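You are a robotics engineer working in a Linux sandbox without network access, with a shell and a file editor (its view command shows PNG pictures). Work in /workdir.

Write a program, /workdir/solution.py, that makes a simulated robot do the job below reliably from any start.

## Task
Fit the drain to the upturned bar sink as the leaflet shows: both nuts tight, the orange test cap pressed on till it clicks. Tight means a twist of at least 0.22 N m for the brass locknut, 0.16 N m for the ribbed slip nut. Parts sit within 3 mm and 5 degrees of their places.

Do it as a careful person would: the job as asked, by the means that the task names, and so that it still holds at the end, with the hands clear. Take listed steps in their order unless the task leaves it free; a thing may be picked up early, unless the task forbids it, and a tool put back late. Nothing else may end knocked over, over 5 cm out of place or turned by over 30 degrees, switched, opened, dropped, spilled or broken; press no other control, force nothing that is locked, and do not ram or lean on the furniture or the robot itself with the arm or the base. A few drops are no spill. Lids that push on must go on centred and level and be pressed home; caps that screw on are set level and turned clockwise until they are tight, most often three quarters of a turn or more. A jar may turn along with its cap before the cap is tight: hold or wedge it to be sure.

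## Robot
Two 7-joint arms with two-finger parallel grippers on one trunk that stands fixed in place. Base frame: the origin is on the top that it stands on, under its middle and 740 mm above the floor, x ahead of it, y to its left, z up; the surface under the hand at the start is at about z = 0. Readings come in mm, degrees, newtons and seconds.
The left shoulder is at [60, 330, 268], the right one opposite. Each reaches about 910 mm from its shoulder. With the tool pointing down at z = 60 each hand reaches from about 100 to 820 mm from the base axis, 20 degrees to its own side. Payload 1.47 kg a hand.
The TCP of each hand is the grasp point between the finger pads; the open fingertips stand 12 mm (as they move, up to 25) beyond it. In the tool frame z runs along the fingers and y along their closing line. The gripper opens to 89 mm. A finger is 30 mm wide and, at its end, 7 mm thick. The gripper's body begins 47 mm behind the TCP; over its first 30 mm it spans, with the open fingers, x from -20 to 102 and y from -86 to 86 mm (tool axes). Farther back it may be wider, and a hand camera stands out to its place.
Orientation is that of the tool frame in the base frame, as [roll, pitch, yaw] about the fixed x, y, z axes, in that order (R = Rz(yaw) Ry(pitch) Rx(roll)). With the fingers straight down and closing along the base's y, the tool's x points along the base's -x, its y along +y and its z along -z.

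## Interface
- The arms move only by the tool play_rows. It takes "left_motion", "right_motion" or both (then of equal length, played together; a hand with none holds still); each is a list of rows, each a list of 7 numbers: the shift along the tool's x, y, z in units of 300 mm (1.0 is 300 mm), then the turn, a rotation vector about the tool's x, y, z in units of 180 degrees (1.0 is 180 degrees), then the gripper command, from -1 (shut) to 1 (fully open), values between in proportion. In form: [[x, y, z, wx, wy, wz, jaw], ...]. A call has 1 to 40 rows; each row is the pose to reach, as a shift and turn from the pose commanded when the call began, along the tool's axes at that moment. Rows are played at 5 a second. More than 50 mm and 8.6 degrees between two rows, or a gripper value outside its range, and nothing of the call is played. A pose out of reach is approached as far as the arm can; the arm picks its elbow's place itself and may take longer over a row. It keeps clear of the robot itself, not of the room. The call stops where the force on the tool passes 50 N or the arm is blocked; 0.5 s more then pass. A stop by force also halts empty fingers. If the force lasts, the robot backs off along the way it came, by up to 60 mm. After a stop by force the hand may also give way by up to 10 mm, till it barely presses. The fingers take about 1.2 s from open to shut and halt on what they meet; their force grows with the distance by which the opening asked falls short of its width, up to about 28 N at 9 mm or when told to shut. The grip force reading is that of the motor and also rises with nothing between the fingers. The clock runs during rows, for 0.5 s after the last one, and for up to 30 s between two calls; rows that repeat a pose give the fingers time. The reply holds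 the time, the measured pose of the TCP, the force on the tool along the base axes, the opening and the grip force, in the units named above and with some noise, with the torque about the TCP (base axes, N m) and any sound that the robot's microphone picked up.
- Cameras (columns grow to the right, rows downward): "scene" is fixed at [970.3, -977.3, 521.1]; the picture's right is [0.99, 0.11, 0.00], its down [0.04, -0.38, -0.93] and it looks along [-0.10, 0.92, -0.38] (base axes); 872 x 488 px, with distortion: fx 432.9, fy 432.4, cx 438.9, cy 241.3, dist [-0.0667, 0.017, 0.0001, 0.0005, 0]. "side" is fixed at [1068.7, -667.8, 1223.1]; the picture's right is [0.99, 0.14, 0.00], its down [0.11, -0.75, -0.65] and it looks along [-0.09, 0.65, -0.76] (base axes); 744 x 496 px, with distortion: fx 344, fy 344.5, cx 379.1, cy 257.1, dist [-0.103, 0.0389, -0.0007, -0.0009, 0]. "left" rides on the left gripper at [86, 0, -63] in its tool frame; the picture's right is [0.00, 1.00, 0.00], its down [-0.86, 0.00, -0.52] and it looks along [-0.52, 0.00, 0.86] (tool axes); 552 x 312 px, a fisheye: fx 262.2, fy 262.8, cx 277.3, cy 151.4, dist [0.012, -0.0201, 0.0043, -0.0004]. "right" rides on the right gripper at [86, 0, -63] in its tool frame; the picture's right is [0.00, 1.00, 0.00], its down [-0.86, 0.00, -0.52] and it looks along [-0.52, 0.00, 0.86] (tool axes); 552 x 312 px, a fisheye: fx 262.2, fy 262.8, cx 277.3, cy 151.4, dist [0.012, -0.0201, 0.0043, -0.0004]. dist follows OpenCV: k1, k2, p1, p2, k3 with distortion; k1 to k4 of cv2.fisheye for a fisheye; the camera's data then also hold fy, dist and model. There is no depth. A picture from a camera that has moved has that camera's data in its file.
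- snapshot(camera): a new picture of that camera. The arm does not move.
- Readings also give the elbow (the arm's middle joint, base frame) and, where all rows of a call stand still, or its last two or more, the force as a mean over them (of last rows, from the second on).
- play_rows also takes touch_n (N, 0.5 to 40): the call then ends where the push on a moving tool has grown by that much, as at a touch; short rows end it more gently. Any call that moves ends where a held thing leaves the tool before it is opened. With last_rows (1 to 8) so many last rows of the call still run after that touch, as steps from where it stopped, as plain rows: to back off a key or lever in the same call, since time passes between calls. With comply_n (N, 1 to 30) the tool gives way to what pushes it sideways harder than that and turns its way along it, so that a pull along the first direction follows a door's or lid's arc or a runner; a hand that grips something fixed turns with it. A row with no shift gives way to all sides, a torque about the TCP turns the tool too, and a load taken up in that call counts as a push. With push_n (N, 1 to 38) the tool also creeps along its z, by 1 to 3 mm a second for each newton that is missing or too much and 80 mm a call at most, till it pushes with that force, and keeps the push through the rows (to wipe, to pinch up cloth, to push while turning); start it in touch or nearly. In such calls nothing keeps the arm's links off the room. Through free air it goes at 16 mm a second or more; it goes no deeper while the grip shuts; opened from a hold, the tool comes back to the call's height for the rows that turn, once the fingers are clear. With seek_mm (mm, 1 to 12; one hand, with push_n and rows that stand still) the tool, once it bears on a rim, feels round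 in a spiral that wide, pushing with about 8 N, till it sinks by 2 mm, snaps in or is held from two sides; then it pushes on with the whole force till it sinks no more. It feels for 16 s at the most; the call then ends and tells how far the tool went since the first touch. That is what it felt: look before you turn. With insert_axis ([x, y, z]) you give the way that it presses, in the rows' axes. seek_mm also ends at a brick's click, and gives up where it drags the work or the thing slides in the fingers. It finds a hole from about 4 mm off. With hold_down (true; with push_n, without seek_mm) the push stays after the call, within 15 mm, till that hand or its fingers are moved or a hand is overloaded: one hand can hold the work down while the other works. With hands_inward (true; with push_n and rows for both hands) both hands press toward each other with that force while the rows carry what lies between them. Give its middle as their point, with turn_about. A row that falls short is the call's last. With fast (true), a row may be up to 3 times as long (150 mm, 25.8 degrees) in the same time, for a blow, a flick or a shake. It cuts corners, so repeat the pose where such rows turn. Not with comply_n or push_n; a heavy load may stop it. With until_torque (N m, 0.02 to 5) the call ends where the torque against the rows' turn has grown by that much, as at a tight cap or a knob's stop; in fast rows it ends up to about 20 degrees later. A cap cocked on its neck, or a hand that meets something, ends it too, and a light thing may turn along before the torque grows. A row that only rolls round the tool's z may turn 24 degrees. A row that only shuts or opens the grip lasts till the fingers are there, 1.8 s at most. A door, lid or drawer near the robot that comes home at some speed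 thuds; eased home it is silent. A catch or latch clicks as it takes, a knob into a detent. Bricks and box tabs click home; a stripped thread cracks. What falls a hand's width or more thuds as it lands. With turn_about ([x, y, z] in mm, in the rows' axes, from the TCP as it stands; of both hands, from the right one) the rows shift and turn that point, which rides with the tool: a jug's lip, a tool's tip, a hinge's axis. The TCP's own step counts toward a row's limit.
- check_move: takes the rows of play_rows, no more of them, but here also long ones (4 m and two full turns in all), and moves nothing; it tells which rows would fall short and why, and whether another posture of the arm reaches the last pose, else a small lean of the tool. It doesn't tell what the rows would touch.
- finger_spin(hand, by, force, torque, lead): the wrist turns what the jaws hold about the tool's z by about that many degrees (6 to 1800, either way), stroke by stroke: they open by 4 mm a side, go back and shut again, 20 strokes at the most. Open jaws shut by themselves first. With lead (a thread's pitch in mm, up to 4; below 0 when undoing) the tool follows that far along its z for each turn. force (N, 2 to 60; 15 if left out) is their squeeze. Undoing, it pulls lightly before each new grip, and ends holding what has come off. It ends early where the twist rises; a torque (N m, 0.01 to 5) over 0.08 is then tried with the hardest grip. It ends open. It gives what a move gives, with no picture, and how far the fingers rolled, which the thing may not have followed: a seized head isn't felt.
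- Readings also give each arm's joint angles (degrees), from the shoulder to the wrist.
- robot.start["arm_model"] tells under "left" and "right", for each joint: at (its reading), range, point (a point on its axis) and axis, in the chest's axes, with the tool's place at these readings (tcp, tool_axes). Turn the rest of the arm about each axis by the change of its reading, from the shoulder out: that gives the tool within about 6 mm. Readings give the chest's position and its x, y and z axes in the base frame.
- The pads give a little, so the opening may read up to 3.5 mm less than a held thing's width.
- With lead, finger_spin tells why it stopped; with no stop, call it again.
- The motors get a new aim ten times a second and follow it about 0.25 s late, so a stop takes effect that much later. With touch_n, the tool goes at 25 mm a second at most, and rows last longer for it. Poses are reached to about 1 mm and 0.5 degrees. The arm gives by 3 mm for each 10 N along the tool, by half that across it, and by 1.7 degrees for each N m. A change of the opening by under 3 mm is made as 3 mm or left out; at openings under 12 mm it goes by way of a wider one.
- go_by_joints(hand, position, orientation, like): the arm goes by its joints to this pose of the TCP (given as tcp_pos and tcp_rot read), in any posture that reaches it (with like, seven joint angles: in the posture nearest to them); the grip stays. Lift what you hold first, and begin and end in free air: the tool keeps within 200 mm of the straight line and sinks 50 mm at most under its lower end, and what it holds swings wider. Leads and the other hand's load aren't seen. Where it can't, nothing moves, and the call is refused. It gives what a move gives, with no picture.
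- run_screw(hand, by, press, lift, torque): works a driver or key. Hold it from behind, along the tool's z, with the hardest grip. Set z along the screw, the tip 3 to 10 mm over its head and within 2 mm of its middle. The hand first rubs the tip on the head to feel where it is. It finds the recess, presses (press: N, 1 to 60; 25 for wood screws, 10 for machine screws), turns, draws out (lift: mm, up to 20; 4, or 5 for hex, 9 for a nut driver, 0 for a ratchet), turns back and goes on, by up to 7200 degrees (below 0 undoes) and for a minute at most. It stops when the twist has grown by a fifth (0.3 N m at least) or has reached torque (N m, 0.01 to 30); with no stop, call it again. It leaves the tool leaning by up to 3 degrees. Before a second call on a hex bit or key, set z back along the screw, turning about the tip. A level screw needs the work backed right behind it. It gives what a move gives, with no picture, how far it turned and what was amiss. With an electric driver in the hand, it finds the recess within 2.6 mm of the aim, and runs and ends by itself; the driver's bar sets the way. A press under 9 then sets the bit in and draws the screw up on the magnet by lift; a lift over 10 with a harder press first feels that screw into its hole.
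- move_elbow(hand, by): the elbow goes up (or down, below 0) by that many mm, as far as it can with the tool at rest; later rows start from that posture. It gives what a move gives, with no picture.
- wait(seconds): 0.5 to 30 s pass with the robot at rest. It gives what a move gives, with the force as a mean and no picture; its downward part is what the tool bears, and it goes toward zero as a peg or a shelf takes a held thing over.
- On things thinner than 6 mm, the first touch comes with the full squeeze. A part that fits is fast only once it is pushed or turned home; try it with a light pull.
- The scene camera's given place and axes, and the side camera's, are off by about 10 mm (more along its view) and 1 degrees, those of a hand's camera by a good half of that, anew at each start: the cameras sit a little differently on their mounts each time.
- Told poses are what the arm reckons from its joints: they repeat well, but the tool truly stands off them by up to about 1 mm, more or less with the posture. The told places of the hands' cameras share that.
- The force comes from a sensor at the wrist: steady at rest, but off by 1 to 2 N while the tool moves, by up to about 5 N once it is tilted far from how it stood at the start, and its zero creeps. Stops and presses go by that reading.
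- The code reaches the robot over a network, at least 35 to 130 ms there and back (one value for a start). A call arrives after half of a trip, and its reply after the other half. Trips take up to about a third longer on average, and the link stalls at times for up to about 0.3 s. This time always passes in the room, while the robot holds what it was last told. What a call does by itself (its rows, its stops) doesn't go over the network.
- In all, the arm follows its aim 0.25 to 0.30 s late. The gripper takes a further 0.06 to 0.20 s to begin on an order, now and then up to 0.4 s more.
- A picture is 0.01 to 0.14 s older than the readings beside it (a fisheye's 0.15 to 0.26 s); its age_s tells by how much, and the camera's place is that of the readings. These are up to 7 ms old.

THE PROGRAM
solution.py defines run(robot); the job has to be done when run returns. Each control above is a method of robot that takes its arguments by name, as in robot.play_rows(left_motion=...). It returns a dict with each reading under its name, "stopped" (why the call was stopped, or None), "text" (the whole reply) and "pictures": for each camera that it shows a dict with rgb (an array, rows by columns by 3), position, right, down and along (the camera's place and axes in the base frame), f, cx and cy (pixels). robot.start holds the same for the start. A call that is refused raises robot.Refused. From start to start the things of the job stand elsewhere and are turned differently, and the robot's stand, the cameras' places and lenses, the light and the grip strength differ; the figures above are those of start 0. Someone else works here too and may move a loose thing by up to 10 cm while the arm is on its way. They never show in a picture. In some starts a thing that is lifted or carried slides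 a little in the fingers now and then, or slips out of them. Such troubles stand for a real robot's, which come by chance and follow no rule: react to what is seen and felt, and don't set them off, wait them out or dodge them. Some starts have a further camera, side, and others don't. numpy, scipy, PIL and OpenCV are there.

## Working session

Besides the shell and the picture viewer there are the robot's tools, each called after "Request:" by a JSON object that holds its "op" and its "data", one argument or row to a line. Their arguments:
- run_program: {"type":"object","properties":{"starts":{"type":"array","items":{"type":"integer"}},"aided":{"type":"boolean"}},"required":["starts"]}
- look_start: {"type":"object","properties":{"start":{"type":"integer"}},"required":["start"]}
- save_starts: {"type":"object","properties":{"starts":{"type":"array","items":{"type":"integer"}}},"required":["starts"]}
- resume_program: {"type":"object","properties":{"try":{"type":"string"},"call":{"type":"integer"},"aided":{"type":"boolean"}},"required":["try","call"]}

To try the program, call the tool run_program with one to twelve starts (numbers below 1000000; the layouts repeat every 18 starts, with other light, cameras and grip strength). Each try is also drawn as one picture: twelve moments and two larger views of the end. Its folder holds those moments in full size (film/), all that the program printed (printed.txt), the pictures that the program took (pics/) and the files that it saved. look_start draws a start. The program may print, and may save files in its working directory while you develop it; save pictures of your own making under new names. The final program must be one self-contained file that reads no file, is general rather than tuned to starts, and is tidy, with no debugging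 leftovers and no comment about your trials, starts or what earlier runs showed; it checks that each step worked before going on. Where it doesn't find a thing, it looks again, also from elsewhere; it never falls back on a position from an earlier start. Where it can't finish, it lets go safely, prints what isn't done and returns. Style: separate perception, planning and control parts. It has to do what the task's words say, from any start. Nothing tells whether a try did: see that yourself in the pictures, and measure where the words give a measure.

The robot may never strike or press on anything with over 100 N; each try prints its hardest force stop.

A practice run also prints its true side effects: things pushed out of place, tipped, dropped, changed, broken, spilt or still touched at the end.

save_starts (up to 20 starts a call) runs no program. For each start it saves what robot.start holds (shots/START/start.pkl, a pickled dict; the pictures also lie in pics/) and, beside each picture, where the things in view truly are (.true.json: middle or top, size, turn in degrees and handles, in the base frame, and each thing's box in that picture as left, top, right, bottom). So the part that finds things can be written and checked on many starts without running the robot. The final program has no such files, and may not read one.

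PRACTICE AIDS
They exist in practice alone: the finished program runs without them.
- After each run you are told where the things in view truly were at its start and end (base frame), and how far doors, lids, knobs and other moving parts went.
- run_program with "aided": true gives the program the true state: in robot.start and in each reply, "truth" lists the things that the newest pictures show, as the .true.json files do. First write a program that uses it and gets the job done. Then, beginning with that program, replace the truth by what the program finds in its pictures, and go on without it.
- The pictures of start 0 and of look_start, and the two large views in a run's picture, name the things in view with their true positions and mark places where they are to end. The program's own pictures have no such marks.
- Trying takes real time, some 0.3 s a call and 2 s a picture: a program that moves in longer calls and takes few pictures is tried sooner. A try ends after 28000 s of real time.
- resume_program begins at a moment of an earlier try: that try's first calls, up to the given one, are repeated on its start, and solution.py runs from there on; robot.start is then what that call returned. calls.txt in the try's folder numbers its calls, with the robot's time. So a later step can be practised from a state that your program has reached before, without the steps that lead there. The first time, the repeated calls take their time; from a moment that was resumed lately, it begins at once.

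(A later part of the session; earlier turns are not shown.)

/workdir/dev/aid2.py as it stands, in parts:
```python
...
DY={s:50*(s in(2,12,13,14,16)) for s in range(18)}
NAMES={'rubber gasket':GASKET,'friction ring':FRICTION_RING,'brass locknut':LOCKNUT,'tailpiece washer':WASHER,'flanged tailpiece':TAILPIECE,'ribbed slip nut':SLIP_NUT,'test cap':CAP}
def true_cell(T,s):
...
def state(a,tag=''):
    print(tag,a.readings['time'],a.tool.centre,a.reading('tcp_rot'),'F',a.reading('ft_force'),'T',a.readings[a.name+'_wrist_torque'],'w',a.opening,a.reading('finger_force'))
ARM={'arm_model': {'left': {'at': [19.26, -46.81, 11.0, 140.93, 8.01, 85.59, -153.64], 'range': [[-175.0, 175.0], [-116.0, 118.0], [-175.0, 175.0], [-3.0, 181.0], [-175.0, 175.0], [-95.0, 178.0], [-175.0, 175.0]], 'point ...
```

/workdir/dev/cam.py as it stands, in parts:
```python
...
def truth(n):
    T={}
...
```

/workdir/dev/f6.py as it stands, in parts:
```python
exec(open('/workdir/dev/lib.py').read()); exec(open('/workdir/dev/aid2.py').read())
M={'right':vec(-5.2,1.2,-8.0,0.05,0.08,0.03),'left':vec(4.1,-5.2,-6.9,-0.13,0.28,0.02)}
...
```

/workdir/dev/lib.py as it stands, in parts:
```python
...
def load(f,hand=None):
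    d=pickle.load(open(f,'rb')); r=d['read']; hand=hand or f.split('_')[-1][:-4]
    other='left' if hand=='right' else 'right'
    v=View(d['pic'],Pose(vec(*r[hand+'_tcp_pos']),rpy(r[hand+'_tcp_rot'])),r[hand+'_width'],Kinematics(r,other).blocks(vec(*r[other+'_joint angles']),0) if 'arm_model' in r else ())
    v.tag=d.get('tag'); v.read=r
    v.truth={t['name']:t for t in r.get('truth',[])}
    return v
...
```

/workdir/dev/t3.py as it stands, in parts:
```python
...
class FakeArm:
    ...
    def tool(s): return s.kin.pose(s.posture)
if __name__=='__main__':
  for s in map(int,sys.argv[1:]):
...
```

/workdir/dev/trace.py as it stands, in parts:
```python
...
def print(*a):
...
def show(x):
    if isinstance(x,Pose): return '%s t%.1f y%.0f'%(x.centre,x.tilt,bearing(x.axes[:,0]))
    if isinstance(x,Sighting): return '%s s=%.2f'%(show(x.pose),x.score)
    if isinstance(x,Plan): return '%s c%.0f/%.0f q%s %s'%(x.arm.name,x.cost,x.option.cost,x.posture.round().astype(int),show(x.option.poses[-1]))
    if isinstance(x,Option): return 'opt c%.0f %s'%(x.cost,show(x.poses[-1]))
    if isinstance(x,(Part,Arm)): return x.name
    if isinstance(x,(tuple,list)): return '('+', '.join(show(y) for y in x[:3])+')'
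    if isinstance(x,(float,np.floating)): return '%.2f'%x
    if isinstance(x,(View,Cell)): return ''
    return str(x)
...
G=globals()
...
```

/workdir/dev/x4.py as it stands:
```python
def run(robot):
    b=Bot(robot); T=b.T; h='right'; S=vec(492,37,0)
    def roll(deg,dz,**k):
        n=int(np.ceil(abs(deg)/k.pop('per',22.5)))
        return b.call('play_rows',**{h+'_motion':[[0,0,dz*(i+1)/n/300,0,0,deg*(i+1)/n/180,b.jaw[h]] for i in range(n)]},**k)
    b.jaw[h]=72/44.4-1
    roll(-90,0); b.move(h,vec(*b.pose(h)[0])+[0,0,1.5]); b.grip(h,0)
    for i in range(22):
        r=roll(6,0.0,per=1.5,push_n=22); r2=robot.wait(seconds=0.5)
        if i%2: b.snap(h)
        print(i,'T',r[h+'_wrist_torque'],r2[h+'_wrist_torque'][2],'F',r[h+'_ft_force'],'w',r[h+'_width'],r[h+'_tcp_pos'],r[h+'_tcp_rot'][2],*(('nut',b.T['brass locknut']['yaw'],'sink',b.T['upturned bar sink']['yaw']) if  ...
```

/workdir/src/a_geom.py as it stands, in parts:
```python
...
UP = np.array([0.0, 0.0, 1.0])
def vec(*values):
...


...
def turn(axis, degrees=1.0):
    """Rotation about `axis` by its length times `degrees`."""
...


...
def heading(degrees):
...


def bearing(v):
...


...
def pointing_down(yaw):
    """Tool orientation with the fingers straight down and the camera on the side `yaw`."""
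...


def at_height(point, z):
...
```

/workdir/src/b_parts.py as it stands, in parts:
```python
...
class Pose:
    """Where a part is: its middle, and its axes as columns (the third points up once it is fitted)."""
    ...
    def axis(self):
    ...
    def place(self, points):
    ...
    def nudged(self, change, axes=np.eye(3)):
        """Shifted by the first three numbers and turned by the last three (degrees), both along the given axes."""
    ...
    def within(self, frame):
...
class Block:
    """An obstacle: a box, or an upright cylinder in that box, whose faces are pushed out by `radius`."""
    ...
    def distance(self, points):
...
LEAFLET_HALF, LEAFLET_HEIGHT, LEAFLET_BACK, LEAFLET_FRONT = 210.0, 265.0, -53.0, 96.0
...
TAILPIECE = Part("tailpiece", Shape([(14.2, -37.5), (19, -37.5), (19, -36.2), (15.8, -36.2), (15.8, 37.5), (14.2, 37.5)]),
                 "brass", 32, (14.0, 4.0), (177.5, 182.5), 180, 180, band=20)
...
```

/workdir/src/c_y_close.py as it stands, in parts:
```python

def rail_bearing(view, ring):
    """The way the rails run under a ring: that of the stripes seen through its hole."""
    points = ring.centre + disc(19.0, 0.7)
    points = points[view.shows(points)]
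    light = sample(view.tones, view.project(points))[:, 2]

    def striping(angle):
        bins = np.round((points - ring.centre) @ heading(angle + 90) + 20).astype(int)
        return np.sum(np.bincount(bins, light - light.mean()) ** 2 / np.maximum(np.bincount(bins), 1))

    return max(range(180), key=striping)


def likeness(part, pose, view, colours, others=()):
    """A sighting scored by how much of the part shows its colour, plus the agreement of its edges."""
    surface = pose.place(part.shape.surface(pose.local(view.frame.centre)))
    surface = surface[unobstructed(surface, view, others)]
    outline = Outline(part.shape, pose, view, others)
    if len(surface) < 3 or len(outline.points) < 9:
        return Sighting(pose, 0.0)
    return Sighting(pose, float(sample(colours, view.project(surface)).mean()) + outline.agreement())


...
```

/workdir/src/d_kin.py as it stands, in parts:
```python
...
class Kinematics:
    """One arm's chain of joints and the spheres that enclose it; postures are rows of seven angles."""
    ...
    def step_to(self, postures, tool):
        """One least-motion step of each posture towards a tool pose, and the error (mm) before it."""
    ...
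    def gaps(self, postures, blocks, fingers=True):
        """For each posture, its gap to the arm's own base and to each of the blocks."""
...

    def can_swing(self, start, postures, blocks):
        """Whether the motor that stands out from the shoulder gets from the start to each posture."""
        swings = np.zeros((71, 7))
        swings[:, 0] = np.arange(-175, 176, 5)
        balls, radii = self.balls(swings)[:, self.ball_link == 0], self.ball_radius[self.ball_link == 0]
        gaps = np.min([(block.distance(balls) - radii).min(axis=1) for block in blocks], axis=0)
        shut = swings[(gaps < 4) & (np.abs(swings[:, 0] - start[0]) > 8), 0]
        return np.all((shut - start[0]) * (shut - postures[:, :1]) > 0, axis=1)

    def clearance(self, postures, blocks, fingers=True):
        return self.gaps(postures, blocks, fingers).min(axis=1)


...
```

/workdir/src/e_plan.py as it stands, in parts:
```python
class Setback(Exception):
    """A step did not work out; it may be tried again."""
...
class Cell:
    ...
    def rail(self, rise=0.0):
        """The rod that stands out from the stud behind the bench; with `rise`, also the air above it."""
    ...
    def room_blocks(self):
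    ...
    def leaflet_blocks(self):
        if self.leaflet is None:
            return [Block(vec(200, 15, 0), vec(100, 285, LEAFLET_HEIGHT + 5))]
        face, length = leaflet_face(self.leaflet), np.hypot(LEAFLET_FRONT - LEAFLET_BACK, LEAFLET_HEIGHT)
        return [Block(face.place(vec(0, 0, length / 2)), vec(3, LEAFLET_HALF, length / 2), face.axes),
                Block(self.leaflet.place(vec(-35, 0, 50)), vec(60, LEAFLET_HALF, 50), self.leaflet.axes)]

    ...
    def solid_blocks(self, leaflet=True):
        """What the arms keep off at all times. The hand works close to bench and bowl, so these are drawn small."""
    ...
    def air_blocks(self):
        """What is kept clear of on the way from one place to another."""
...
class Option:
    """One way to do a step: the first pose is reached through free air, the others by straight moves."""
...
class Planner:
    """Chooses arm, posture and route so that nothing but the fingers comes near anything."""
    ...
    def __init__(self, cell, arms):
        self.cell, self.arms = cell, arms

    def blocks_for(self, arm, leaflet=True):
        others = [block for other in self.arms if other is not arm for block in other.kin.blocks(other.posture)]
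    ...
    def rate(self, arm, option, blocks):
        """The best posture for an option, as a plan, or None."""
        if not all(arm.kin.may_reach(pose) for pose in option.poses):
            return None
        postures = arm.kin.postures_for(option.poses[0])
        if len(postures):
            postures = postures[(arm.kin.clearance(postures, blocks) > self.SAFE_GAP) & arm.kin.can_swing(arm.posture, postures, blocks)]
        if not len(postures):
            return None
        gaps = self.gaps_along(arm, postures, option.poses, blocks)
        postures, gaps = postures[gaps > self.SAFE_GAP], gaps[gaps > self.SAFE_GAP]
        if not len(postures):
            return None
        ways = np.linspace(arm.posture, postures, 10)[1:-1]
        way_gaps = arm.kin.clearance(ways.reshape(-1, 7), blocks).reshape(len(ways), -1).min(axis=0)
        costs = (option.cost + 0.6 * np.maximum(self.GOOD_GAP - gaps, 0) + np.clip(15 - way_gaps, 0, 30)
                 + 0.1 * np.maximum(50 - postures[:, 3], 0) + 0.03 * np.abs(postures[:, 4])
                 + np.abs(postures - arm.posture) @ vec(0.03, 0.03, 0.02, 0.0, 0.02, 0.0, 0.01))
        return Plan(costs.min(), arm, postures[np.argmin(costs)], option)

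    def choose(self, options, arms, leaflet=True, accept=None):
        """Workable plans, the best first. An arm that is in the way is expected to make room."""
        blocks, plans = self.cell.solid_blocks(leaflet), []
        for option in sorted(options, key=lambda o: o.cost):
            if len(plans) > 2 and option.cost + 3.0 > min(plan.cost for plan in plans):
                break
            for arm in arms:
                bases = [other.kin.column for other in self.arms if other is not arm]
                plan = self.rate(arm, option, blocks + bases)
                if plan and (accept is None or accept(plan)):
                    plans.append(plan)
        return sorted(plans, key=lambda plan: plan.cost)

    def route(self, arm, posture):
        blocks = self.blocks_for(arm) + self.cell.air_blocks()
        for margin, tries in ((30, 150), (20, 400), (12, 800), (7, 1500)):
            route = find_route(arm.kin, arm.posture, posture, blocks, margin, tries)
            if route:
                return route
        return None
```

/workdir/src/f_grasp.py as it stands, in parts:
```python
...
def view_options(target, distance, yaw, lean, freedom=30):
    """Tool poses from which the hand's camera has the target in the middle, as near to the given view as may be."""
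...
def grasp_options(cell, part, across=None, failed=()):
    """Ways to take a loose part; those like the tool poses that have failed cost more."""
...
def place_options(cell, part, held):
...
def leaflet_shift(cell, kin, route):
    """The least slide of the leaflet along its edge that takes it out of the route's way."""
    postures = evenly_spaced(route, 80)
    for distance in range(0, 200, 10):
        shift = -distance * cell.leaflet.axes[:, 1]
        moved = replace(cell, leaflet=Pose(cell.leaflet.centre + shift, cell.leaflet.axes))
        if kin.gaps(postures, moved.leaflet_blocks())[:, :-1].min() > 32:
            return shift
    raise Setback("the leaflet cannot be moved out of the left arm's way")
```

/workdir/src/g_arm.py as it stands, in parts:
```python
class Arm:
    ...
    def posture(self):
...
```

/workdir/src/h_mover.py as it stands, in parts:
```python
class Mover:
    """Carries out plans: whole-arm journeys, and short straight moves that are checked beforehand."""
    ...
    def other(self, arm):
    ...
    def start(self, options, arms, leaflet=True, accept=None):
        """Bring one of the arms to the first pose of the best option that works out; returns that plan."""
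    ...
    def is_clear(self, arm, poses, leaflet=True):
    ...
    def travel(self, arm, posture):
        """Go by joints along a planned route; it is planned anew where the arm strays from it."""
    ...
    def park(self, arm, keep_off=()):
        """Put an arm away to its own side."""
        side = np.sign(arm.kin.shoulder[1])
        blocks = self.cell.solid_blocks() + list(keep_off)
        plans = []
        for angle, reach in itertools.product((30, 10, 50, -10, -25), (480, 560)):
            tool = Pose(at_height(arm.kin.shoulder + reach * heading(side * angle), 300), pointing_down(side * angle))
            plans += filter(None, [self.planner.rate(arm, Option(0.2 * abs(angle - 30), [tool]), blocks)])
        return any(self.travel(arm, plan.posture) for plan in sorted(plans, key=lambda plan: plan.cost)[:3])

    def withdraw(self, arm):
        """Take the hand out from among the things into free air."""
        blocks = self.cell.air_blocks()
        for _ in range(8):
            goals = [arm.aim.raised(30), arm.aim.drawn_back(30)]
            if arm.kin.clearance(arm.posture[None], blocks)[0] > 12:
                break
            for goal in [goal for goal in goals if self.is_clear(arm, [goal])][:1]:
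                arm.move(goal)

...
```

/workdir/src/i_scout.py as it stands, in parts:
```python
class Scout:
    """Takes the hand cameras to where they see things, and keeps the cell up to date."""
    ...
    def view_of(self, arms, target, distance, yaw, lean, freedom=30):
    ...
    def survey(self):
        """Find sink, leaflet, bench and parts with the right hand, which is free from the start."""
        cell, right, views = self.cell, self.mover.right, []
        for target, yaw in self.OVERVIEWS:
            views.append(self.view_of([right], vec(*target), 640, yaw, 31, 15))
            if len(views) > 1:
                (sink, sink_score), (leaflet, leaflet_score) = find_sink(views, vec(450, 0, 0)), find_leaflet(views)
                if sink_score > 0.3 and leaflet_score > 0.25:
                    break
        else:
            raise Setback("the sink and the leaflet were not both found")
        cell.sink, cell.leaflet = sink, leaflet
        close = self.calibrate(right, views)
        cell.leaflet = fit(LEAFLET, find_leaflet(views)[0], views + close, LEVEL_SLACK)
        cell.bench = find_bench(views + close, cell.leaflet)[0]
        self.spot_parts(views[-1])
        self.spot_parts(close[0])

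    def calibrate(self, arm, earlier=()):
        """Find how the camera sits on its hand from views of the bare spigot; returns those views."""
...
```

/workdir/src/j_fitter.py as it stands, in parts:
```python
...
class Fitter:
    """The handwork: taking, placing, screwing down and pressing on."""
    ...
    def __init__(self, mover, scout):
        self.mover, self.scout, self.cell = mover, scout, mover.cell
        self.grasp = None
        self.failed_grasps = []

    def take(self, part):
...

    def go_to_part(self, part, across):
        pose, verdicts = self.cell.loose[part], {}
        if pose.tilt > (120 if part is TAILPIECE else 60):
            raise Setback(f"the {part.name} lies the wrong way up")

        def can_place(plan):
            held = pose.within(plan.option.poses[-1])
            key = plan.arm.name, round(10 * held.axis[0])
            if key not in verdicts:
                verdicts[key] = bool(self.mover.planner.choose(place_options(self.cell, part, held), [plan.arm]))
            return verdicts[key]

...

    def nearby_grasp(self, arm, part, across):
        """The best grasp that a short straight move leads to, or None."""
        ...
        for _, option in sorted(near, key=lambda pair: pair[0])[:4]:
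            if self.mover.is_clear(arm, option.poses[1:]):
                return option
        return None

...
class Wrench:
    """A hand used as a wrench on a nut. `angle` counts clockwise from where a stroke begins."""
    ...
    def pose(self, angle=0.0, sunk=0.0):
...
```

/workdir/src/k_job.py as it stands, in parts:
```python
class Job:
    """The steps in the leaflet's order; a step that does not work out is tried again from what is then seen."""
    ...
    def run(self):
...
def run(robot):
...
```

```bash
cd /workdir; cat > dev/fake.py <<'E'
# kinematic stand-in: runs the job's planning with true poses, no pictures
exec(open('/workdir/dev/lib.py').read()); exec(open('/workdir/dev/aid2.py').read())
import traceback
class FakeRobot:
    class Refused(Exception): pass
    def __init__(s,st):
        s.start=st; s.K={h:Kinematics(st,h) for h in('left','right')}; s.q={h:vec(*st[h+'_joint angles']) for h in s.K}; s.w={h:88.8 for h in s.K}; s.n=0; s.width=0; s.twist=0
    def reply(s,stopped=None):
        s.n+=1; r={'stopped':stopped,'text':'heard: snap'}
        for h,k in s.K.items():
            p=k.pose(s.q[h]); r.update({h+'_tcp_pos':p.centre,h+'_tcp_rot':Rotation.from_matrix(p.axes).as_euler('xyz',degrees=True),h+'_joint angles':s.q[h],h+'_width':s.w[h],h+'_ft_force':[0,0,0],h+'_wrist_torque':[0,0,0]})
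        return r
    def wait(s,**k): return s.reply()
    def go_by_joints(s,hand,like,**k): s.q[hand]=vec(*like); return s.reply()
    def play_rows(s,**k):
        h='left' if 'left_motion' in k else 'right'; K=s.K[h]; p0=K.pose(s.q[h]); last=np.zeros(6)
        for row in k[h+'_motion']:
            row=vec(*row); g=p0.nudged(np.concatenate([row[:3]*300,row[3:6]*180]),p0.axes); q=s.q[h][None]
            for _ in range(6): q,e=K.step_to(q,g)
            if e[0]>1: print('   UNREACHED'); return s.reply('reach')
            s.q[h]=q[0]; s.w[h]=max((row[6]+1)*44.4,s.width if row[6]<-0.99 else 0)
        return s.reply()
LYING={}
def sim(s,verbose=False,lying=None):
    st=start(s); T=truth(s); tc=true_cell(T,s); rob=FakeRobot(st); job=Job(rob); cell=job.cell; t0=time.time(); G=globals()
    if tc.loose[TAILPIECE].tilt>60 and lying is not None: tc.loose[TAILPIECE]=Pose(tc.loose[TAILPIECE].centre,turn(UP,lying)@turn((92,0,0)))
    Mover.look=lambda m,a:type('V',(),{'tool':a.tool})
    def survey(sc):
        for target,yaw in sc.OVERVIEWS[:2]: sc.view_of([sc.mover.right],vec(*target),640,yaw,31,15)
        cell.sink,cell.leaflet=tc.sink,tc.leaflet; sc.calibrate(sc.mover.right); cell.bench=tc.bench; cell.loose=dict(tc.loose)
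    Scout.survey=survey; G['calibrate']=lambda v,sk:(np.zeros(6),sk); G['Outline']=lambda *a:type('O',(),{'agreement':lambda s:1})()
    Scout.spot_parts=lambda *a:None; Scout.check_stack=lambda *a:None; Scout.check_on_stack=lambda *a:True; Fitter.check_held=lambda *a:None
    def lc(sc,a,p,v): v.append(0); rob.width=p.width
    Scout.look_closer=lc; G['rail_bearing']=lambda v,p:T['rubber gasket']['yaw']; G['fit']=lambda sh,p,*a:p
    Wrench.tighten=lambda *a:True
    def tt(w,end,until): O['tt'](w,end,until); return w.turned>200
    Wrench.turn_to=tt
    def sd(f,p): rob.width=p.width; return O['sd'](f,p)
    Fitter.screw_down=sd; Job.MOST_SETBACKS=0; out=[]
    def stt(m,o,arms,**k):
        t=time.time(); who=traceback.extract_stack()[-2].name
        try: p=O['st'](m,o,arms,**k)
        except Setback: print('  FAIL in',who,len(o),len(m.planner.choose(o,arms,**k)),'%.0fs'%(time.time()-t),[a.posture.round() for a in m.arms]); G['LAST']=(m,o,arms,k); raise
        out.append('%s:%s%.0f/%.0f%s'%(who[:2],p.arm.name[0].upper(),p.cost,p.option.cost,'(%.0fs)'%(time.time()-t) if time.time()-t>5 else ''))
        if verbose: print(who,p.arm.name,'%.0f/%.0f'%(p.cost,p.option.cost),p.posture.round().astype(int),'lean %.0f yaw %.0f'%(180-p.option.poses[-1].tilt,bearing(p.option.poses[0].axes[:,0])),p.option.stroke,'%.1fs'%(time.time()-t),rob.n)
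        return p
    Mover.start=stt; G['print']=lambda *a,**k:None if str(a[0]).startswith('Fitted') else builtins.print(*a,**k)
    job.run(); print(s,len(job.done),'calls',rob.n,'%.0fs'%(time.time()-t0),' '.join(out[6:])); return job
import builtins
O={'tt':Wrench.turn_to,'sd':Fitter.screw_down,'st':Mover.start}
if __name__=='__main__':
    for a in sys.argv[1:]:
        if a!='-v': sim(int(a.split(':')[0]),'-v' in sys.argv,float(a.split(':')[1]) if ':' in a else None); sys.stdout.flush()
E
timeout 500 python dev/fake.py -v 0
```

```text
view_of right 4/0 [ 81 -17 -42  86  13  87 -50] lean 31 yaw 90 0.0 0.2s 2
view_of right 3/0 [ 82  -8 -27  82 -28  86  51] lean 31 yaw 0 0.0 0.1s 5
view_of right 1/0 [ 79   2 -32 102 -19  61  54] lean 24 yaw 0 0.0 0.1s 6
view_of right 2/0 [ 68  21 -35  92  12  71 101] lean 0 yaw -70 0.0 0.1s 7
view_of right 2/0 [ 67  24 -34  88  14  73  11] lean 0 yaw 20 0.0 0.2s 10
view_of right 2/0 [ 67  18 -37  97  24  68 -87] lean 12 yaw 110 0.0 0.2s 14
pinch_leaflet right 5/0 [ 62 -51  29 137  -7  86  -8] lean 29 yaw 90 0.0 0.4s 17
view_of left 23/6 [-131   -5  166   95   -6   70   36] lean 12 yaw 0 0.0 14.2s 42
view_of left 10/0 [-133   -9  165  104    3   67  101] lean 0 yaw 70 0.0 0.3s 47
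view_of left 6/0 [-133  -12  165  100    3   68   11] lean 0 yaw -20 0.0 0.3s 52
view_of left 11/0 [-137   -8  165  107   15   65  -89] lean 12 yaw -110 0.0 0.4s 55
go_to_part right 5/0 [ 16  21  -6 102   2  57 -81] lean 0 yaw 90 0.0 0.9s 60
place right 2/0 [ 45  19  -5  94   2  67 -21] lean 0 yaw 60 0.0 0.3s 70
go_to_part right 2/0 [ 15   8 -13 120   2  52 -89] lean 0 yaw 90 0.0 0.2s 77
place right 2/0 [ 45  19  -5  94   2  67 -21] lean 0 yaw 60 0.0 0.3s 86
go_to_part right 9/7 [ 31  -9 -19 138  -4  50 -65] lean 0 yaw 78 0.0 0.7s 94
place right 2/0 [ 32  19  10  93  -4  68 -17] lean 0 yaw 60 0.0 0.3s 104
screw_down right 2/0 [  32   18   11   84   -3   78 -152] lean 0 yaw -165 270 0.7s 111
go_to_part left 10/0 [-117  -16   94  130   21   51  -21] lean 0 yaw 15 0.0 1.1s 122
place left 9/0 [-133  -10  166  105    3   65  -28] lean 0 yaw -60 0.0 1.0s 135
go_to_part left 22/11 [-137   -8  137  115    6   72   -2] lean 12 yaw 0 0.0 2.1s 142
place left 2/0 [-137  -19  165   84   10   88   27] lean 12 yaw -0 0.0 0.2s 150
go_to_part left 3/0 [-160  -32  142   95   22   60    5] lean 0 yaw 30 0.0 0.8s 158
place left 12/0 [-133   -9  165   94    2   77    3] lean 0 yaw -30 0.0 0.7s 167
screw_down left 4/0 [-144  -18  149   91   43   92   59] lean 38 yaw 60 120 1.2s 179
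go_to_part left 29/22 [-119  -18   97  128   20   76   -5] lean 24 yaw 30 0.0 3.4s 194
place left 3/0 [-119  -26  155   72   -8   99  -53] lean 24 yaw -90 0.0 0.5s 206
press_cap right 2/0 [45 18 -6 79  2 83  9] lean 0 yaw 30 0.0 0.5s 216
0 7 calls 238 37s pi:R5/0 vi:L23/6(14s) vi:L10/0 vi:L6/0 vi:L11/0 go:R5/0 pl:R2/0 go:R2/0 pl:R2/0 go:R9/7 pl:R2/0 sc:R2/0 go:L10/0 pl:L9/0 go:L22/11 pl:L2/0 go:L3/0 pl:L12/0 sc:L4/0 go:L29/22 pl:L3/0 pr:R2/0
```

```bash
cd /workdir; cat > /tmp/a.py <<'E'
exec(open('/workdir/dev/t3.py').read().split("if __name__")[0])
s=0; st=start(s); T=truth(s); c=true_cell(T,s); L=FakeArm(st,'left'); R=FakeArm(st,'right'); k=L.kin; c.rail_passed=True
B=c.solid_blocks()+c.air_blocks()[:3]
print('pole wall stud lamp table bowl face back air bowl col self')
for q in np.linspace(vec(-125,-22,120,105,15,60,0),vec(-131,-5,166,95,-6,70,36),6): print(q.round(),k.gaps(q[None],B)[0].round())
q=vec(-133,-9,165,104,3,67,101)
for j1 in range(-175,-90,10):
    print(j1,[k.gaps(vec(j1,j2,j3,104,0,67,0)[None],[c.rail(300)])[0,0].round() for j2,j3 in ((-9,165),(0,165),(10,165),(-22,120),(-10,120),(-22,165))],k.gaps(vec(j1,-9,165,104,0,67,0)[None],c.leaflet_blocks())[0,0].round())
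E
python /tmp/a.py | sed 's/np.float64//g'
```

```text
pole wall stud lamp table bowl face back air bowl col self
[-125.  -22.  120.  105.   15.   60.    0.] [100.  46. 100. 100. 100. 100. 100. 100. 100. 100. 100. 100.]
[-126.  -19.  129.  103.   11.   62.    7.] [100.  41. 100. 100. 100. 100. 100. 100. 100.  98. 100. 100.]
[-127.  -15.  138.  101.    7.   64.   14.] [100.  35. 100. 100. 100. 100. 100. 100. 100.  77. 100. 100.]
[-129.  -12.  148.   99.    2.   66.   22.] [100.  29. 100. 100. 100. 100. 100. 100. 100. 100. 100. 100.]
[-130.   -8.  157.   97.   -2.   68.   29.] [100.  23. 100. 100. 100. 100. 100. 100. 100. 100. 100. 100.]
[-131.   -5.  166.   95.   -6.   70.   36.] [100.  15. 100. 100. 100. 100. 100. 100. 100. 100. 100. 100.]
-175 [(33.0), (4.0), (-31.0), (76.0), (25.0), (76.0)] 100.0
-165 [(33.0), (4.0), (-30.0), (75.0), (35.0), (75.0)] 100.0
-155 [(31.0), (4.0), (-27.0), (67.0), (34.0), (67.0)] 100.0
-145 [(29.0), (4.0), (-24.0), (63.0), (31.0), (63.0)] 100.0
-135 [(26.0), (4.0), (-21.0), (54.0), (28.0), (54.0)] 100.0
-125 [(22.0), (4.0), (-16.0), (46.0), (24.0), (46.0)] 100.0
-115 [(17.0), (4.0), (-11.0), (36.0), (19.0), (36.0)] 100.0
-105 [(12.0), (4.0), (-5.0), (24.0), (13.0), (24.0)] 80.0
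-95 [(7.0), (4.0), (1.0), (11.0), (7.0), (11.0)] 5.0
```

```bash
cd /workdir; cat > /tmp/a.py <<'E'
exec(open('/workdir/dev/t3.py').read().split("if __name__")[0])
s=0; st=start(s); T=truth(s); c=true_cell(T,s); L=FakeArm(st,'left'); R=FakeArm(st,'right'); k=L.kin; c.rail_passed=True
c.bench=Pose(vec(696.9,655.2,0)); L.posture=vec(-122,-24,116,105,18,60,-2); R.posture=vec(57,-54,32,138,-3,85,-12); P=Planner(c,[R,L])
t=time.time(); pl=P.choose(view_options(c.sink.centre,300,0,24,60),[L]); print(len(pl),time.time()-t)
for p in pl[:4]:
    t=time.time(); print(p.cost,p.option.cost,p.posture,k.gaps(p.posture[None],P.blocks_for(L)+c.air_blocks()).round(),P.route(L,p.posture),time.time()-t)
E
python /tmp/a.py | cut -c1-400; grep -n "def rate" -A22 src/e_plan.py | head -5; tail -5 runs/024_start0/calls.txt
```

```text
12 0.2409069538116455
14.145690643405146 0.0 [-62.4  23.8 116.2 111.6 -43.6  69.   65.7] [[100.  45. 100. 100. 100. 100. 100. 100. 100. 100. 100. 100. 100. 100. 100. 100. 100. 100. 100. 100. 100. 100. 100. 100. 100. 100. 100. 100. 100. 100. 100. 100. 100. 100. 100. 100. 100. 100. 100.
  100. 100.]] [array([-62.4,  23.8, 116.2, 111.6, -43.6,  69. ,  65.7])] 3.0688469409942627
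19.146226895296035 4.5 [-52.3  19.7 107.8 106.2 -43.   75.2  79.8] [[100.  47. 100. 100. 100. 100. 100. 100. 100. 100. 100. 100. 100. 100. 100. 100. 100. 100. 100. 100. 100. 100. 100. 100. 100. 100. 100. 100. 100. 100. 100. 100. 100. 100. 100. 100. 100. 100. 100.
  100. 100.]] [array([-89.1,  -2.3,  88.6, 114.2,  -3.3,  62.2,  27.7]), array([-86.6,  -0.6,  87.2, 114.8,  -5. ,  62.7,  30. ]), array([-52.3,  19.7, 107.8, 106.2, -43. ,  75.2,  79.8])] 3.3319642543792725
19.25941438783789 4.5 [-69.2  26.9 120.2 115.4 -41.6  63.   49.2] [[100.  40.  53. 100. 100. 100. 100. 100. 100. 100. 100. 100. 100. 100. 100. 100. 100. 100. 100. 100. 100. 100. 100. 100. 100. 100. 100. 100. 100. 100. 100. 100. 100. 100. 100. 100. 100. 100. 100.
  100. 100.]] [array([-91.1,   1.5,  90.2, 115.4,  -4.7,  60.8,  22.9]), array([-69.2,  26.9, 120.2, 115.4, -41.6,  63. ,  49.2])] 3.2366631031036377
21.47650230666212 7.199999999999999 [-64.7  22.7 115.9 117.3 -44.2  63.3  67.6] [[100.  40. 100. 100. 100. 100. 100. 100. 100. 100. 100. 100. 100. 100. 100. 100. 100. 100. 100. 100. 100. 100. 100. 100. 100. 100. 100. 100. 100. 100. 100. 100. 100. 100. 100. 100. 100. 100. 100.
  100. 100.]] [array([-64.7,  22.7, 115.9, 117.3, -44.2,  63.3,  67.6])] 3.0598673820495605
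124:    def rate(self, arm, option, blocks):
125-        """The best posture for an option, as a plan, or None."""
126-        if not all(arm.kin.may_reach(pose) for pose in option.poses):
127-            return None
128-        postures = arm.kin.postures_for(option.poses[0])
58 110.2 s go_by_joints
59 112.6 s go_by_joints
60 114.3 s go_by_joints
61 116.6 s go_by_joints
62 117.9 s go_by_joints
```

```bash
cd /workdir; python - <<'E'
p='/workdir/src/e_plan.py'; s=open(p).read()
s=s.replace('''                Block(self.leaflet.place(vec(-35, 0, 50))''','''                Block(face.centre, vec(0, LEAFLET_HALF, 0), face.axes, 15.0),
                Block(self.leaflet.place(vec(-35, 0, 50))'''); open(p,'w').write(s)
p='/workdir/src/f_grasp.py'; s=open(p).read()
s=s.replace(".min() > 32:",".min() > 18:"); open(p,'w').write(s)
p='/workdir/src/d_kin.py'; s=open(p).read()
s=s.replace("shut = swings[(gaps < 4) &","shut = swings[(gaps < 14) &"); open(p,'w').write(s)
E
(timeout 570 python dev/fake.py 0 1:0 2 3:40 4:100 5:200 6 7:300 8:170 > /tmp/o1.txt 2>&1 &) ; timeout 570 python dev/fake.py 9:90 10:250 11 12 13 14 15 16 17 > /tmp/o2.txt 2>&1; sleep 5; cat /tmp/o1.txt /tmp/o2.txt | cut -c1-330 | sed 's/array//g'
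```

```text
0 7 calls 240 35s pi:R5/0 vi:L23/6(14s) vi:L10/0 vi:L6/0 vi:L11/0 go:R8/0 pl:R7/0 go:R2/0 pl:R2/0 go:R9/7 pl:R2/0 sc:R1/0 go:L10/0 pl:L9/0 go:L22/11 pl:L2/0 go:L3/0 pl:L12/0 sc:L4/0 go:L29/22 pl:L3/0 pr:R2/0
1 7 calls 268 24s pi:R5/0 vi:L22/6 vi:L12/0 vi:L7/0 vi:L11/0 go:R7/0 pl:R3/0 go:R3/0 pl:R3/0 go:R15/12 pl:R5/0 sc:R1/0 go:L4/1 pl:L25/0 go:R14/9 pl:R20/0 go:L1/0 pl:L14/0 sc:R11/0 go:L8/0 pl:L12/0 pr:L10/0
  FAIL in place 12 0 0s [([ 57.,   4., -89., 105.,   4.,  75.,  -3.]), ([-157.,  -34.,  126.,  109.,   34.,   55.,  -31.])]
Stopped: no safe way there was found. Not done: slip nut, test cap.
2 5 calls 183 36s pi:R5/0 vi:L45/24(19s) vi:L23/20 vi:L7/6 vi:L18/15 go:R8/0 pl:R8/0 go:R2/0 pl:R2/0 go:R12/10 pl:R2/0 sc:R1/0 go:R19/11 pl:R9/0 go:L26/22 pl:L3/0 go:L13/11 pu:L1/0
3 7 calls 248 29s pi:R5/0 vi:L20/6(7s) vi:L8/0 vi:L4/0 vi:L8/0 go:R7/0 pl:R6/0 go:R2/0 pl:R2/0 go:R7/3 pl:R3/0 sc:R1/0 go:R22/11 pl:R3/0 go:L13/9 pl:L25/0 go:L26/22 pl:L2/0 sc:R24/12 go:L3/0 pl:L10/0 pr:R2/0
4 7 calls 202 21s vi:L4/0 vi:L2/0 vi:L1/0 vi:L2/0 go:L2/0 pl:L3/0 go:L5/0 pl:L2/0 go:L15/14 pl:L1/0 sc:L1/0 go:R14/11 pl:R2/0 go:L12/9 pl:L6/0 go:L23/0 pl:L3/0 sc:R4/0 go:L6/0 pl:L2/0 pr:L0/0
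5 7 calls 251 24s pi:R5/0 vi:L17/6 vi:L4/0 vi:L1/0 vi:L6/0 go:R7/0 pl:R7/0 go:R3/0 pl:R2/0 go:R11/9 pl:R2/0 sc:R1/0 go:L5/2 pl:L4/0 go:L16/7 pl:L4/0 go:L3/0 pl:L6/0 sc:R20/12 go:R9/5 pl:R2/0 pr:R0/0
  FAIL in view_of 72 21 32s [([ 61., -48.,  31., 135.,  -6.,  84.,  -7.]), ([-125.,  -22.,  120.,  105.,   15.,   60.,    0.])]
Stopped: no safe way there was found. Not done: rubber gasket, friction ring, locknut, tailpiece washer, tailpiece, slip nut, test cap.
6 0 calls 47 36s pi:R5/0
  FAIL in go_to_part 12 0 0s [([ 76.,  27., -49.,  92.,  21.,  71., -37.]), ([-165.,  -26.,  121.,   83.,   23.,   83.,  -14.])]
Stopped: no safe way there was found. Not done: tailpiece, slip nut, test cap.
7 4 calls 123 11s vi:L17/6 vi:L1/0 vi:L1/0 vi:L2/0 go:R3/0 pl:R2/0 go:R2/0 pl:R2/0 go:R10/7 pl:R3/0 sc:R3/0 go:R3/0 pl:R3/0
9 7 calls 246 25s pi:R5/0 vi:L21/6(7s) vi:L8/0 vi:L4/0 vi:L9/0 go:R8/0 pl:R7/0 go:R2/0 pl:R2/0 go:R6/3 pl:R2/0 sc:R1/0 go:L1/0 pl:L10/0 go:L5/0 pl:L4/0 go:L3/0 pl:L9/0 sc:L4/0 go:L13/11 pl:L8/0 pr:R2/0
  FAIL in view_of 72 19 28s [([ 66., -59.,  30., 139.,  -4.,  95.,  -4.]), ([-125.,  -22.,  120.,  105.,   15.,   60.,    0.])]
Stopped: no safe way there was found. Not done: rubber gasket, friction ring, locknut, tailpiece washer, tailpiece, slip nut, test cap.
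10 0 calls 48 31s pi:R5/0
11 7 calls 238 20s pi:R5/0 vi:L22/6 vi:L10/0 vi:L6/0 vi:L10/0 go:R8/0 pl:R7/0 go:R2/0 pl:R2/0 go:R16/13 pl:R2/0 sc:R1/0 go:L9/0 pl:L10/0 go:L24/22 pl:L5/0 go:L5/0 pl:L11/0 sc:L19/0 go:L16/11 pl:L2/0 pr:R2/0
12 7 calls 250 21s pi:R5/0 vi:L23/6 vi:L9/0 vi:L5/0 vi:L10/0 go:R6/0 pl:R2/0 go:R2/0 pl:R2/0 go:R14/12 pl:R2/0 sc:R2/0 go:L25/11 pl:L24/0 go:L3/0 pl:L11/0 go:L5/1 pl:L12/0 sc:R29/24 go:R9/0 pl:R3/0 pr:R1/0
13 7 calls 256 24s pi:R5/0 vi:L19/6 vi:L8/0 vi:L8/0 vi:L7/0 go:R7/0 pl:R7/0 go:R2/0 pl:R2/0 go:R9/6 pl:R2/0 sc:R2/0 go:L4/0 pl:L9/0 go:R3/0 pl:R2/0 go:L23/22 pl:L15/0 sc:R17/12 go:L3/0 pl:L9/0 pr:L7/0
  FAIL in place 12 0 0s [([  58.,   28.,  -17.,   70.,    8.,   83., -108.]), ([-87., -34.,  64., 155.,  41.,  50., -26.])]
Stopped: no safe way there was found. Not done: tailpiece washer, tailpiece, slip nut, test cap.
  FAIL in put_back 1 0 0s [([  58.,   28.,  -17.,   70.,    8.,   83., -108.]), ([-87., -34.,  64., 155.,  41.,  50., -26.])]
The hands could not be put away: no safe way there was found.
14 3 calls 136 40s pi:R7/3 vi:L45/24(24s) vi:L25/16 vi:L8/6 vi:L18/15 go:R8/0 pl:R8/0 go:R2/0 pl:R2/0 go:R14/11 pl:R3/0 sc:R1/0 go:L23/11
  FAIL in view_of 24 0 1s [([   4.,    6.,   26.,   98.,   -2.,   77., -150.]), ([  21.,  -47.,    8.,  133.,    6.,   93., -153.])]
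Stopped: no safe way there was found. Not done: rubber gasket, friction ring, locknut, tailpiece washer, tailpiece, slip nut, test cap.
15 0 calls 0 1s 
  FAIL in view_of 72 37 35s [([ 60., -51.,  29., 138.,  -6.,  81., -14.]), ([-125.,  -22.,  120.,  105.,   15.,   60.,    0.])]
Stopped: no safe way there was found. Not done: rubber gasket, friction ring, locknut, tailpiece washer, tailpiece, slip nut, test cap.
16 0 calls 50 38s pi:R5/0
17 7 calls 218 23s vi:L4/0 vi:L2/0 vi:L1/0 vi:L2/0 go:L4/0 pl:L3/0 go:L2/0 pl:L2/0 go:L7/5 pl:L2/0 sc:R4/0 go:L19/1 pl:L3/0 go:R15/11 pl:R2/0 go:L8/0 pl:L1/0 sc:R4/0 go:L30/11 pl:L3/0 pr:L1/0
```

```bash
cd /workdir; python - <<'E'
p='/workdir/src/d_kin.py'; s=open(p).read()
a=s.index('    def can_swing('); b=s.index('    def clearance(')
s=s[:a]+'''    def shoulder_room(self, start, blocks):
        """A test for postures: whether the upper arm can get to them from the start without squeezing past a block."""
        def cell_of(postures):
            return tuple(np.round((postures[..., :2] + (180, 120)) / 3).astype(int).T)

        grid = np.zeros((121, 81, 7))
        grid[..., 0], grid[..., 1] = np.meshgrid(np.arange(-180, 181, 3), np.arange(-120, 121, 3), indexing="ij")
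        balls, radii = self.upper_arm
        free = np.min([(block.distance(balls) - radii).min(axis=1) for block in blocks], axis=0).reshape(121, 81) > 13
        nearest = ndimage.distance_transform_edt(~free, return_distances=False, return_indices=True)
        regions = ndimage.label(free)[0]
        own = regions == regions[tuple(nearest[(slice(None), *cell_of(start))])]
        return lambda postures: own[cell_of(postures)]

    @cached_property
    def upper_arm(self):
        """Centres and radii of the upper arm's spheres, for the first two joints in steps of three degrees."""
        postures = np.array([(first, second, 0, 0, 0, 0, 0) for first in range(-180, 181, 3) for second in range(-120, 121, 3)], float)
        return self.balls(postures)[:, self.ball_link <= 1], self.ball_radius[self.ball_link <= 1]

'''+s[b:]
s=s.replace('''        grid = np.zeros((121, 81, 7))
        grid[..., 0], grid[..., 1] = np.meshgrid(np.arange(-180, 181, 3), np.arange(-120, 121, 3), indexing="ij")
''','')
open(p,'w').write(s)
p='/workdir/src/e_plan.py'; s=open(p).read()
s=s.replace('''        self.cell, self.arms = cell, arms

''','''        self.cell, self.arms = cell, arms

''')
s=s.replace('''    def rate(self, arm, option, blocks):''','''    def rate(self, arm, option, blocks, in_room):''')
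s=s.replace("arm.kin.can_swing(arm.posture, postures, blocks)]","in_room(postures)]")
a=s.index('    def choose('); b=s.index('    def route(')
s=s[:a]+'''    def choose(self, options, arms, leaflet=True, accept=None, keep_off=()):
        """Workable plans, the best first. An arm that is in the way is expected to make room."""
        blocks, plans = self.cell.solid_blocks(leaflet) + list(keep_off), []
        fixed = self.cell.room_blocks() + self.cell.leaflet_blocks()
        rooms = [arm.kin.shoulder_room(arm.posture, fixed) for arm in arms]
        for option in sorted(options, key=lambda o: o.cost):
            if len(plans) > 2 and option.cost + 3.0 > min(plan.cost for plan in plans):
                break
            for arm, in_room in zip(arms, rooms):
                plan = self.rate(arm, option, blocks + [other.kin.column for other in self.arms if other is not arm], in_room)
                if plan and (accept is None or accept(arm, option)):
                    plans.append(plan)
        return sorted(plans, key=lambda plan: plan.cost)

'''+s[b:]
open(p,'w').write(s)
p='/workdir/src/h_mover.py'; s=open(p).read()
a=s.index('        blocks = self.cell.solid_blocks() + list(keep_off)'); b=s.index('    def withdraw(')
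s=s[:a]+'''        options = [Option(0.2 * abs(angle - 30), [Pose(at_height(arm.kin.shoulder + reach * heading(side * angle), 300), pointing_down(side * angle))])
                   for angle, reach in itertools.product((30, 10, 50, -10, -25), (480, 560))]
        return any(self.travel(arm, plan.posture) for plan in self.planner.choose(options, [arm], keep_off=keep_off)[:3])

'''+s[b:]
open(p,'w').write(s)
p='/workdir/src/j_fitter.py'; s=open(p).read()
a=s.index('    def go_to_part('); b=s.index('    def nearby_grasp(')
s=s[:a]+'''    def can_place(self, arm, part, option):
        """Whether the arm could bring the part to the spigot, held as this grasp would hold it."""
        held = self.cell.loose[part].within(option.poses[-1])
        key = arm.name, part, round(10 * held.axis[0])
        if key not in self.placeable:
            self.placeable[key] = bool(self.mover.planner.choose(place_options(self.cell, part, held), [arm]))
        return self.placeable[key]

    def go_to_part(self, part, across):
        if self.cell.loose[part].tilt > (120 if part is TAILPIECE else 60):
            raise Setback(f"the {part.name} lies the wrong way up")
        options = grasp_options(self.cell, part, across, self.failed_grasps)
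        return self.mover.start(options, self.mover.arms, accept=lambda arm, option: self.can_place(arm, part, option))

'''+s[b:]
s=s.replace("        self.failed_grasps = []\n","        self.failed_grasps, self.placeable = [], {}\n")
s=s.replace('''[:4]:
            if self.mover.is_clear(arm, option.poses[1:]):''',''':
            if self.mover.is_clear(arm, option.poses[1:]) and self.can_place(arm, part, option):''')
open(p,'w').write(s)
E
(timeout 570 python dev/fake.py 0 1:0 2 3:40 4:100 5:200 6 7:300 8:170 > /tmp/o1.txt 2>&1 &) ; timeout 570 python dev/fake.py 9:90 10:250 11 12 13 14 15 16 17 > /tmp/o2.txt 2>&1; sleep 15; cat /tmp/o1.txt /tmp/o2.txt | cut -c1-330 | sed 's/array//g; s/go:R[0-9/]* pl:R[0-9/]* go:R[0-9/]* pl:R[0-9/]* go:R[0-9/]* pl:R[0-9/]* sc:R[0-9/]*/../'
```

```text
0 7 calls 240 27s pi:R5/0 vi:L23/6 vi:L10/0 vi:L6/0 vi:L11/0 .. go:L10/0 pl:L9/0 go:L22/11 pl:L2/0 go:L3/0 pl:L12/0 sc:L4/0 go:L29/22 pl:L3/0 pr:R2/0
1 7 calls 268 30s pi:R5/0 vi:L22/6 vi:L12/0 vi:L7/0 vi:L11/0 .. go:L4/1 pl:L25/0 go:R14/9 pl:R20/0 go:L1/0 pl:L14/0 sc:R11/0 go:L8/0 pl:L12/0 pr:L10/0
2 7 calls 253 29s pi:R5/0 vi:L45/24 vi:L23/20 vi:L7/6 vi:L18/15 .. go:R19/11 pl:R9/0 go:L26/22 pl:L3/0 go:L13/11 pl:L9/0 sc:L8/0 go:L12/11 pl:L8/0 pr:R3/0
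3 7 calls 248 26s pi:R5/0 vi:L20/6 vi:L8/0 vi:L4/0 vi:L8/0 .. go:R22/11 pl:R3/0 go:L13/9 pl:L25/0 go:L26/22 pl:L2/0 sc:R24/12 go:L3/0 pl:L10/0 pr:R2/0
4 7 calls 207 25s vi:L4/0 vi:L2/0 vi:L1/0 vi:L2/0 go:L2/0 pl:L3/0 go:L5/0 pl:L2/0 go:L15/14 pl:L1/0 sc:L1/0 go:R19/11 pl:R2/0 go:L12/9 pl:L6/0 go:L23/0 pl:L3/0 sc:R4/0 go:L6/0 pl:L2/0 pr:L0/0
5 7 calls 251 24s pi:R5/0 vi:L17/6 vi:L4/0 vi:L1/0 vi:L6/0 .. go:L5/2 pl:L4/0 go:L16/7 pl:L4/0 go:L3/0 pl:L6/0 sc:R20/12 go:R9/5 pl:R2/0 pr:R0/0
6 7 calls 234 24s pi:R5/0 vi:L33/18 vi:L13/0 vi:L8/6 vi:L16/0 .. go:L18/11 pl:L12/0 go:L2/0 pl:L17/0 go:L24/22 pl:L3/0 sc:L3/0 go:L6/0 pl:L16/0 pr:R2/0
  FAIL in go_to_part 12 0 1s [([ 76.,  27., -49.,  92.,  21.,  71., -37.]), ([-165.,  -26.,  121.,   83.,   23.,   83.,  -14.])]
Stopped: no safe way there was found. Not done: tailpiece, slip nut, test cap.
7 4 calls 124 14s vi:L17/6 vi:L1/0 vi:L1/0 vi:L2/0 .. go:R4/0 pl:R3/0
8 7 calls 242 23s pi:R5/0 vi:L34/18 vi:L14/0 vi:L8/6 vi:L14/10 .. go:L12/11 pl:L12/0 go:L7/2 pl:L5/0 go:R6/0 pl:R2/0 sc:L3/0 go:L2/0 pl:L16/0 pr:R4/0
9 7 calls 244 23s pi:R5/0 vi:L21/6 vi:L8/0 vi:L4/0 vi:L9/0 .. go:L1/0 pl:L10/0 go:L5/0 pl:L4/0 go:L3/0 pl:L9/0 sc:L4/0 go:L12/11 pl:L8/0 pr:R2/0
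  FAIL in go_to_part 12 0 1s [([ 58.,  28., -21.,  80.,   5.,  84., -22.]), ([-165.,  -26.,  121.,   83.,   23.,   83.,  -14.])]
Stopped: no safe way there was found. Not done: tailpiece, slip nut, test cap.
10 4 calls 141 18s pi:R5/0 vi:L31/18 vi:L14/0 vi:L8/6 vi:L16/0 .. go:R25/11 pl:R3/0
11 7 calls 238 25s pi:R5/0 vi:L22/6 vi:L10/0 vi:L6/0 vi:L10/0 .. go:L9/0 pl:L10/0 go:L24/22 pl:L5/0 go:L5/0 pl:L11/0 sc:L19/0 go:L16/11 pl:L2/0 pr:R2/0
12 7 calls 250 28s pi:R5/0 vi:L23/6 vi:L9/0 vi:L5/0 vi:L10/0 .. go:L25/11 pl:L24/0 go:L3/0 pl:L11/0 go:L5/1 pl:L12/0 sc:R29/24 go:R9/0 pl:R3/0 pr:R1/0
13 7 calls 256 29s pi:R5/0 vi:L19/6 vi:L8/0 vi:L8/0 vi:L7/0 .. go:L4/0 pl:L9/0 go:R3/0 pl:R2/0 go:L23/22 pl:L15/0 sc:R17/12 go:L3/0 pl:L9/0 pr:L7/0
14 7 calls 249 27s pi:R7/3 vi:L50/30 vi:L24/16 vi:L8/6 vi:L18/15 .. go:L23/11 pl:L9/0 go:L23/22 pl:L14/0 go:L13/11 pl:L10/0 sc:L10/0 go:L13/11 pl:L8/0 pr:R3/0
15 7 calls 260 24s pi:R6/0 vi:L25/6 vi:L15/6 vi:L8/6 vi:L14/0 .. go:L1/0 pl:L13/0 go:L3/0 pl:L16/0 go:L3/0 pl:L15/0 sc:L6/0 go:L24/22 pl:L3/0 pr:R2/0
16 7 calls 281 38s pi:R5/0 vi:L37/18 vi:L19/6 vi:L8/6 vi:L17/10 .. go:L1/0 pl:L18/0 go:L13/11 pl:L53/0 go:L38/0(6s) pl:L54/0 sc:R19/12 go:R7/0 pl:R2/0 pr:R0/0
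17 7 calls 218 27s vi:L4/0 vi:L2/0 vi:L1/0 vi:L2/0 go:L4/0 pl:L3/0 go:L2/0 pl:L2/0 go:L7/5 pl:L2/0 sc:R4/0 go:L19/1 pl:L3/0 go:R15/11 pl:R2/0 go:L8/0 pl:L1/0 sc:R4/0 go:L30/11 pl:L3/0 pr:L1/0
```

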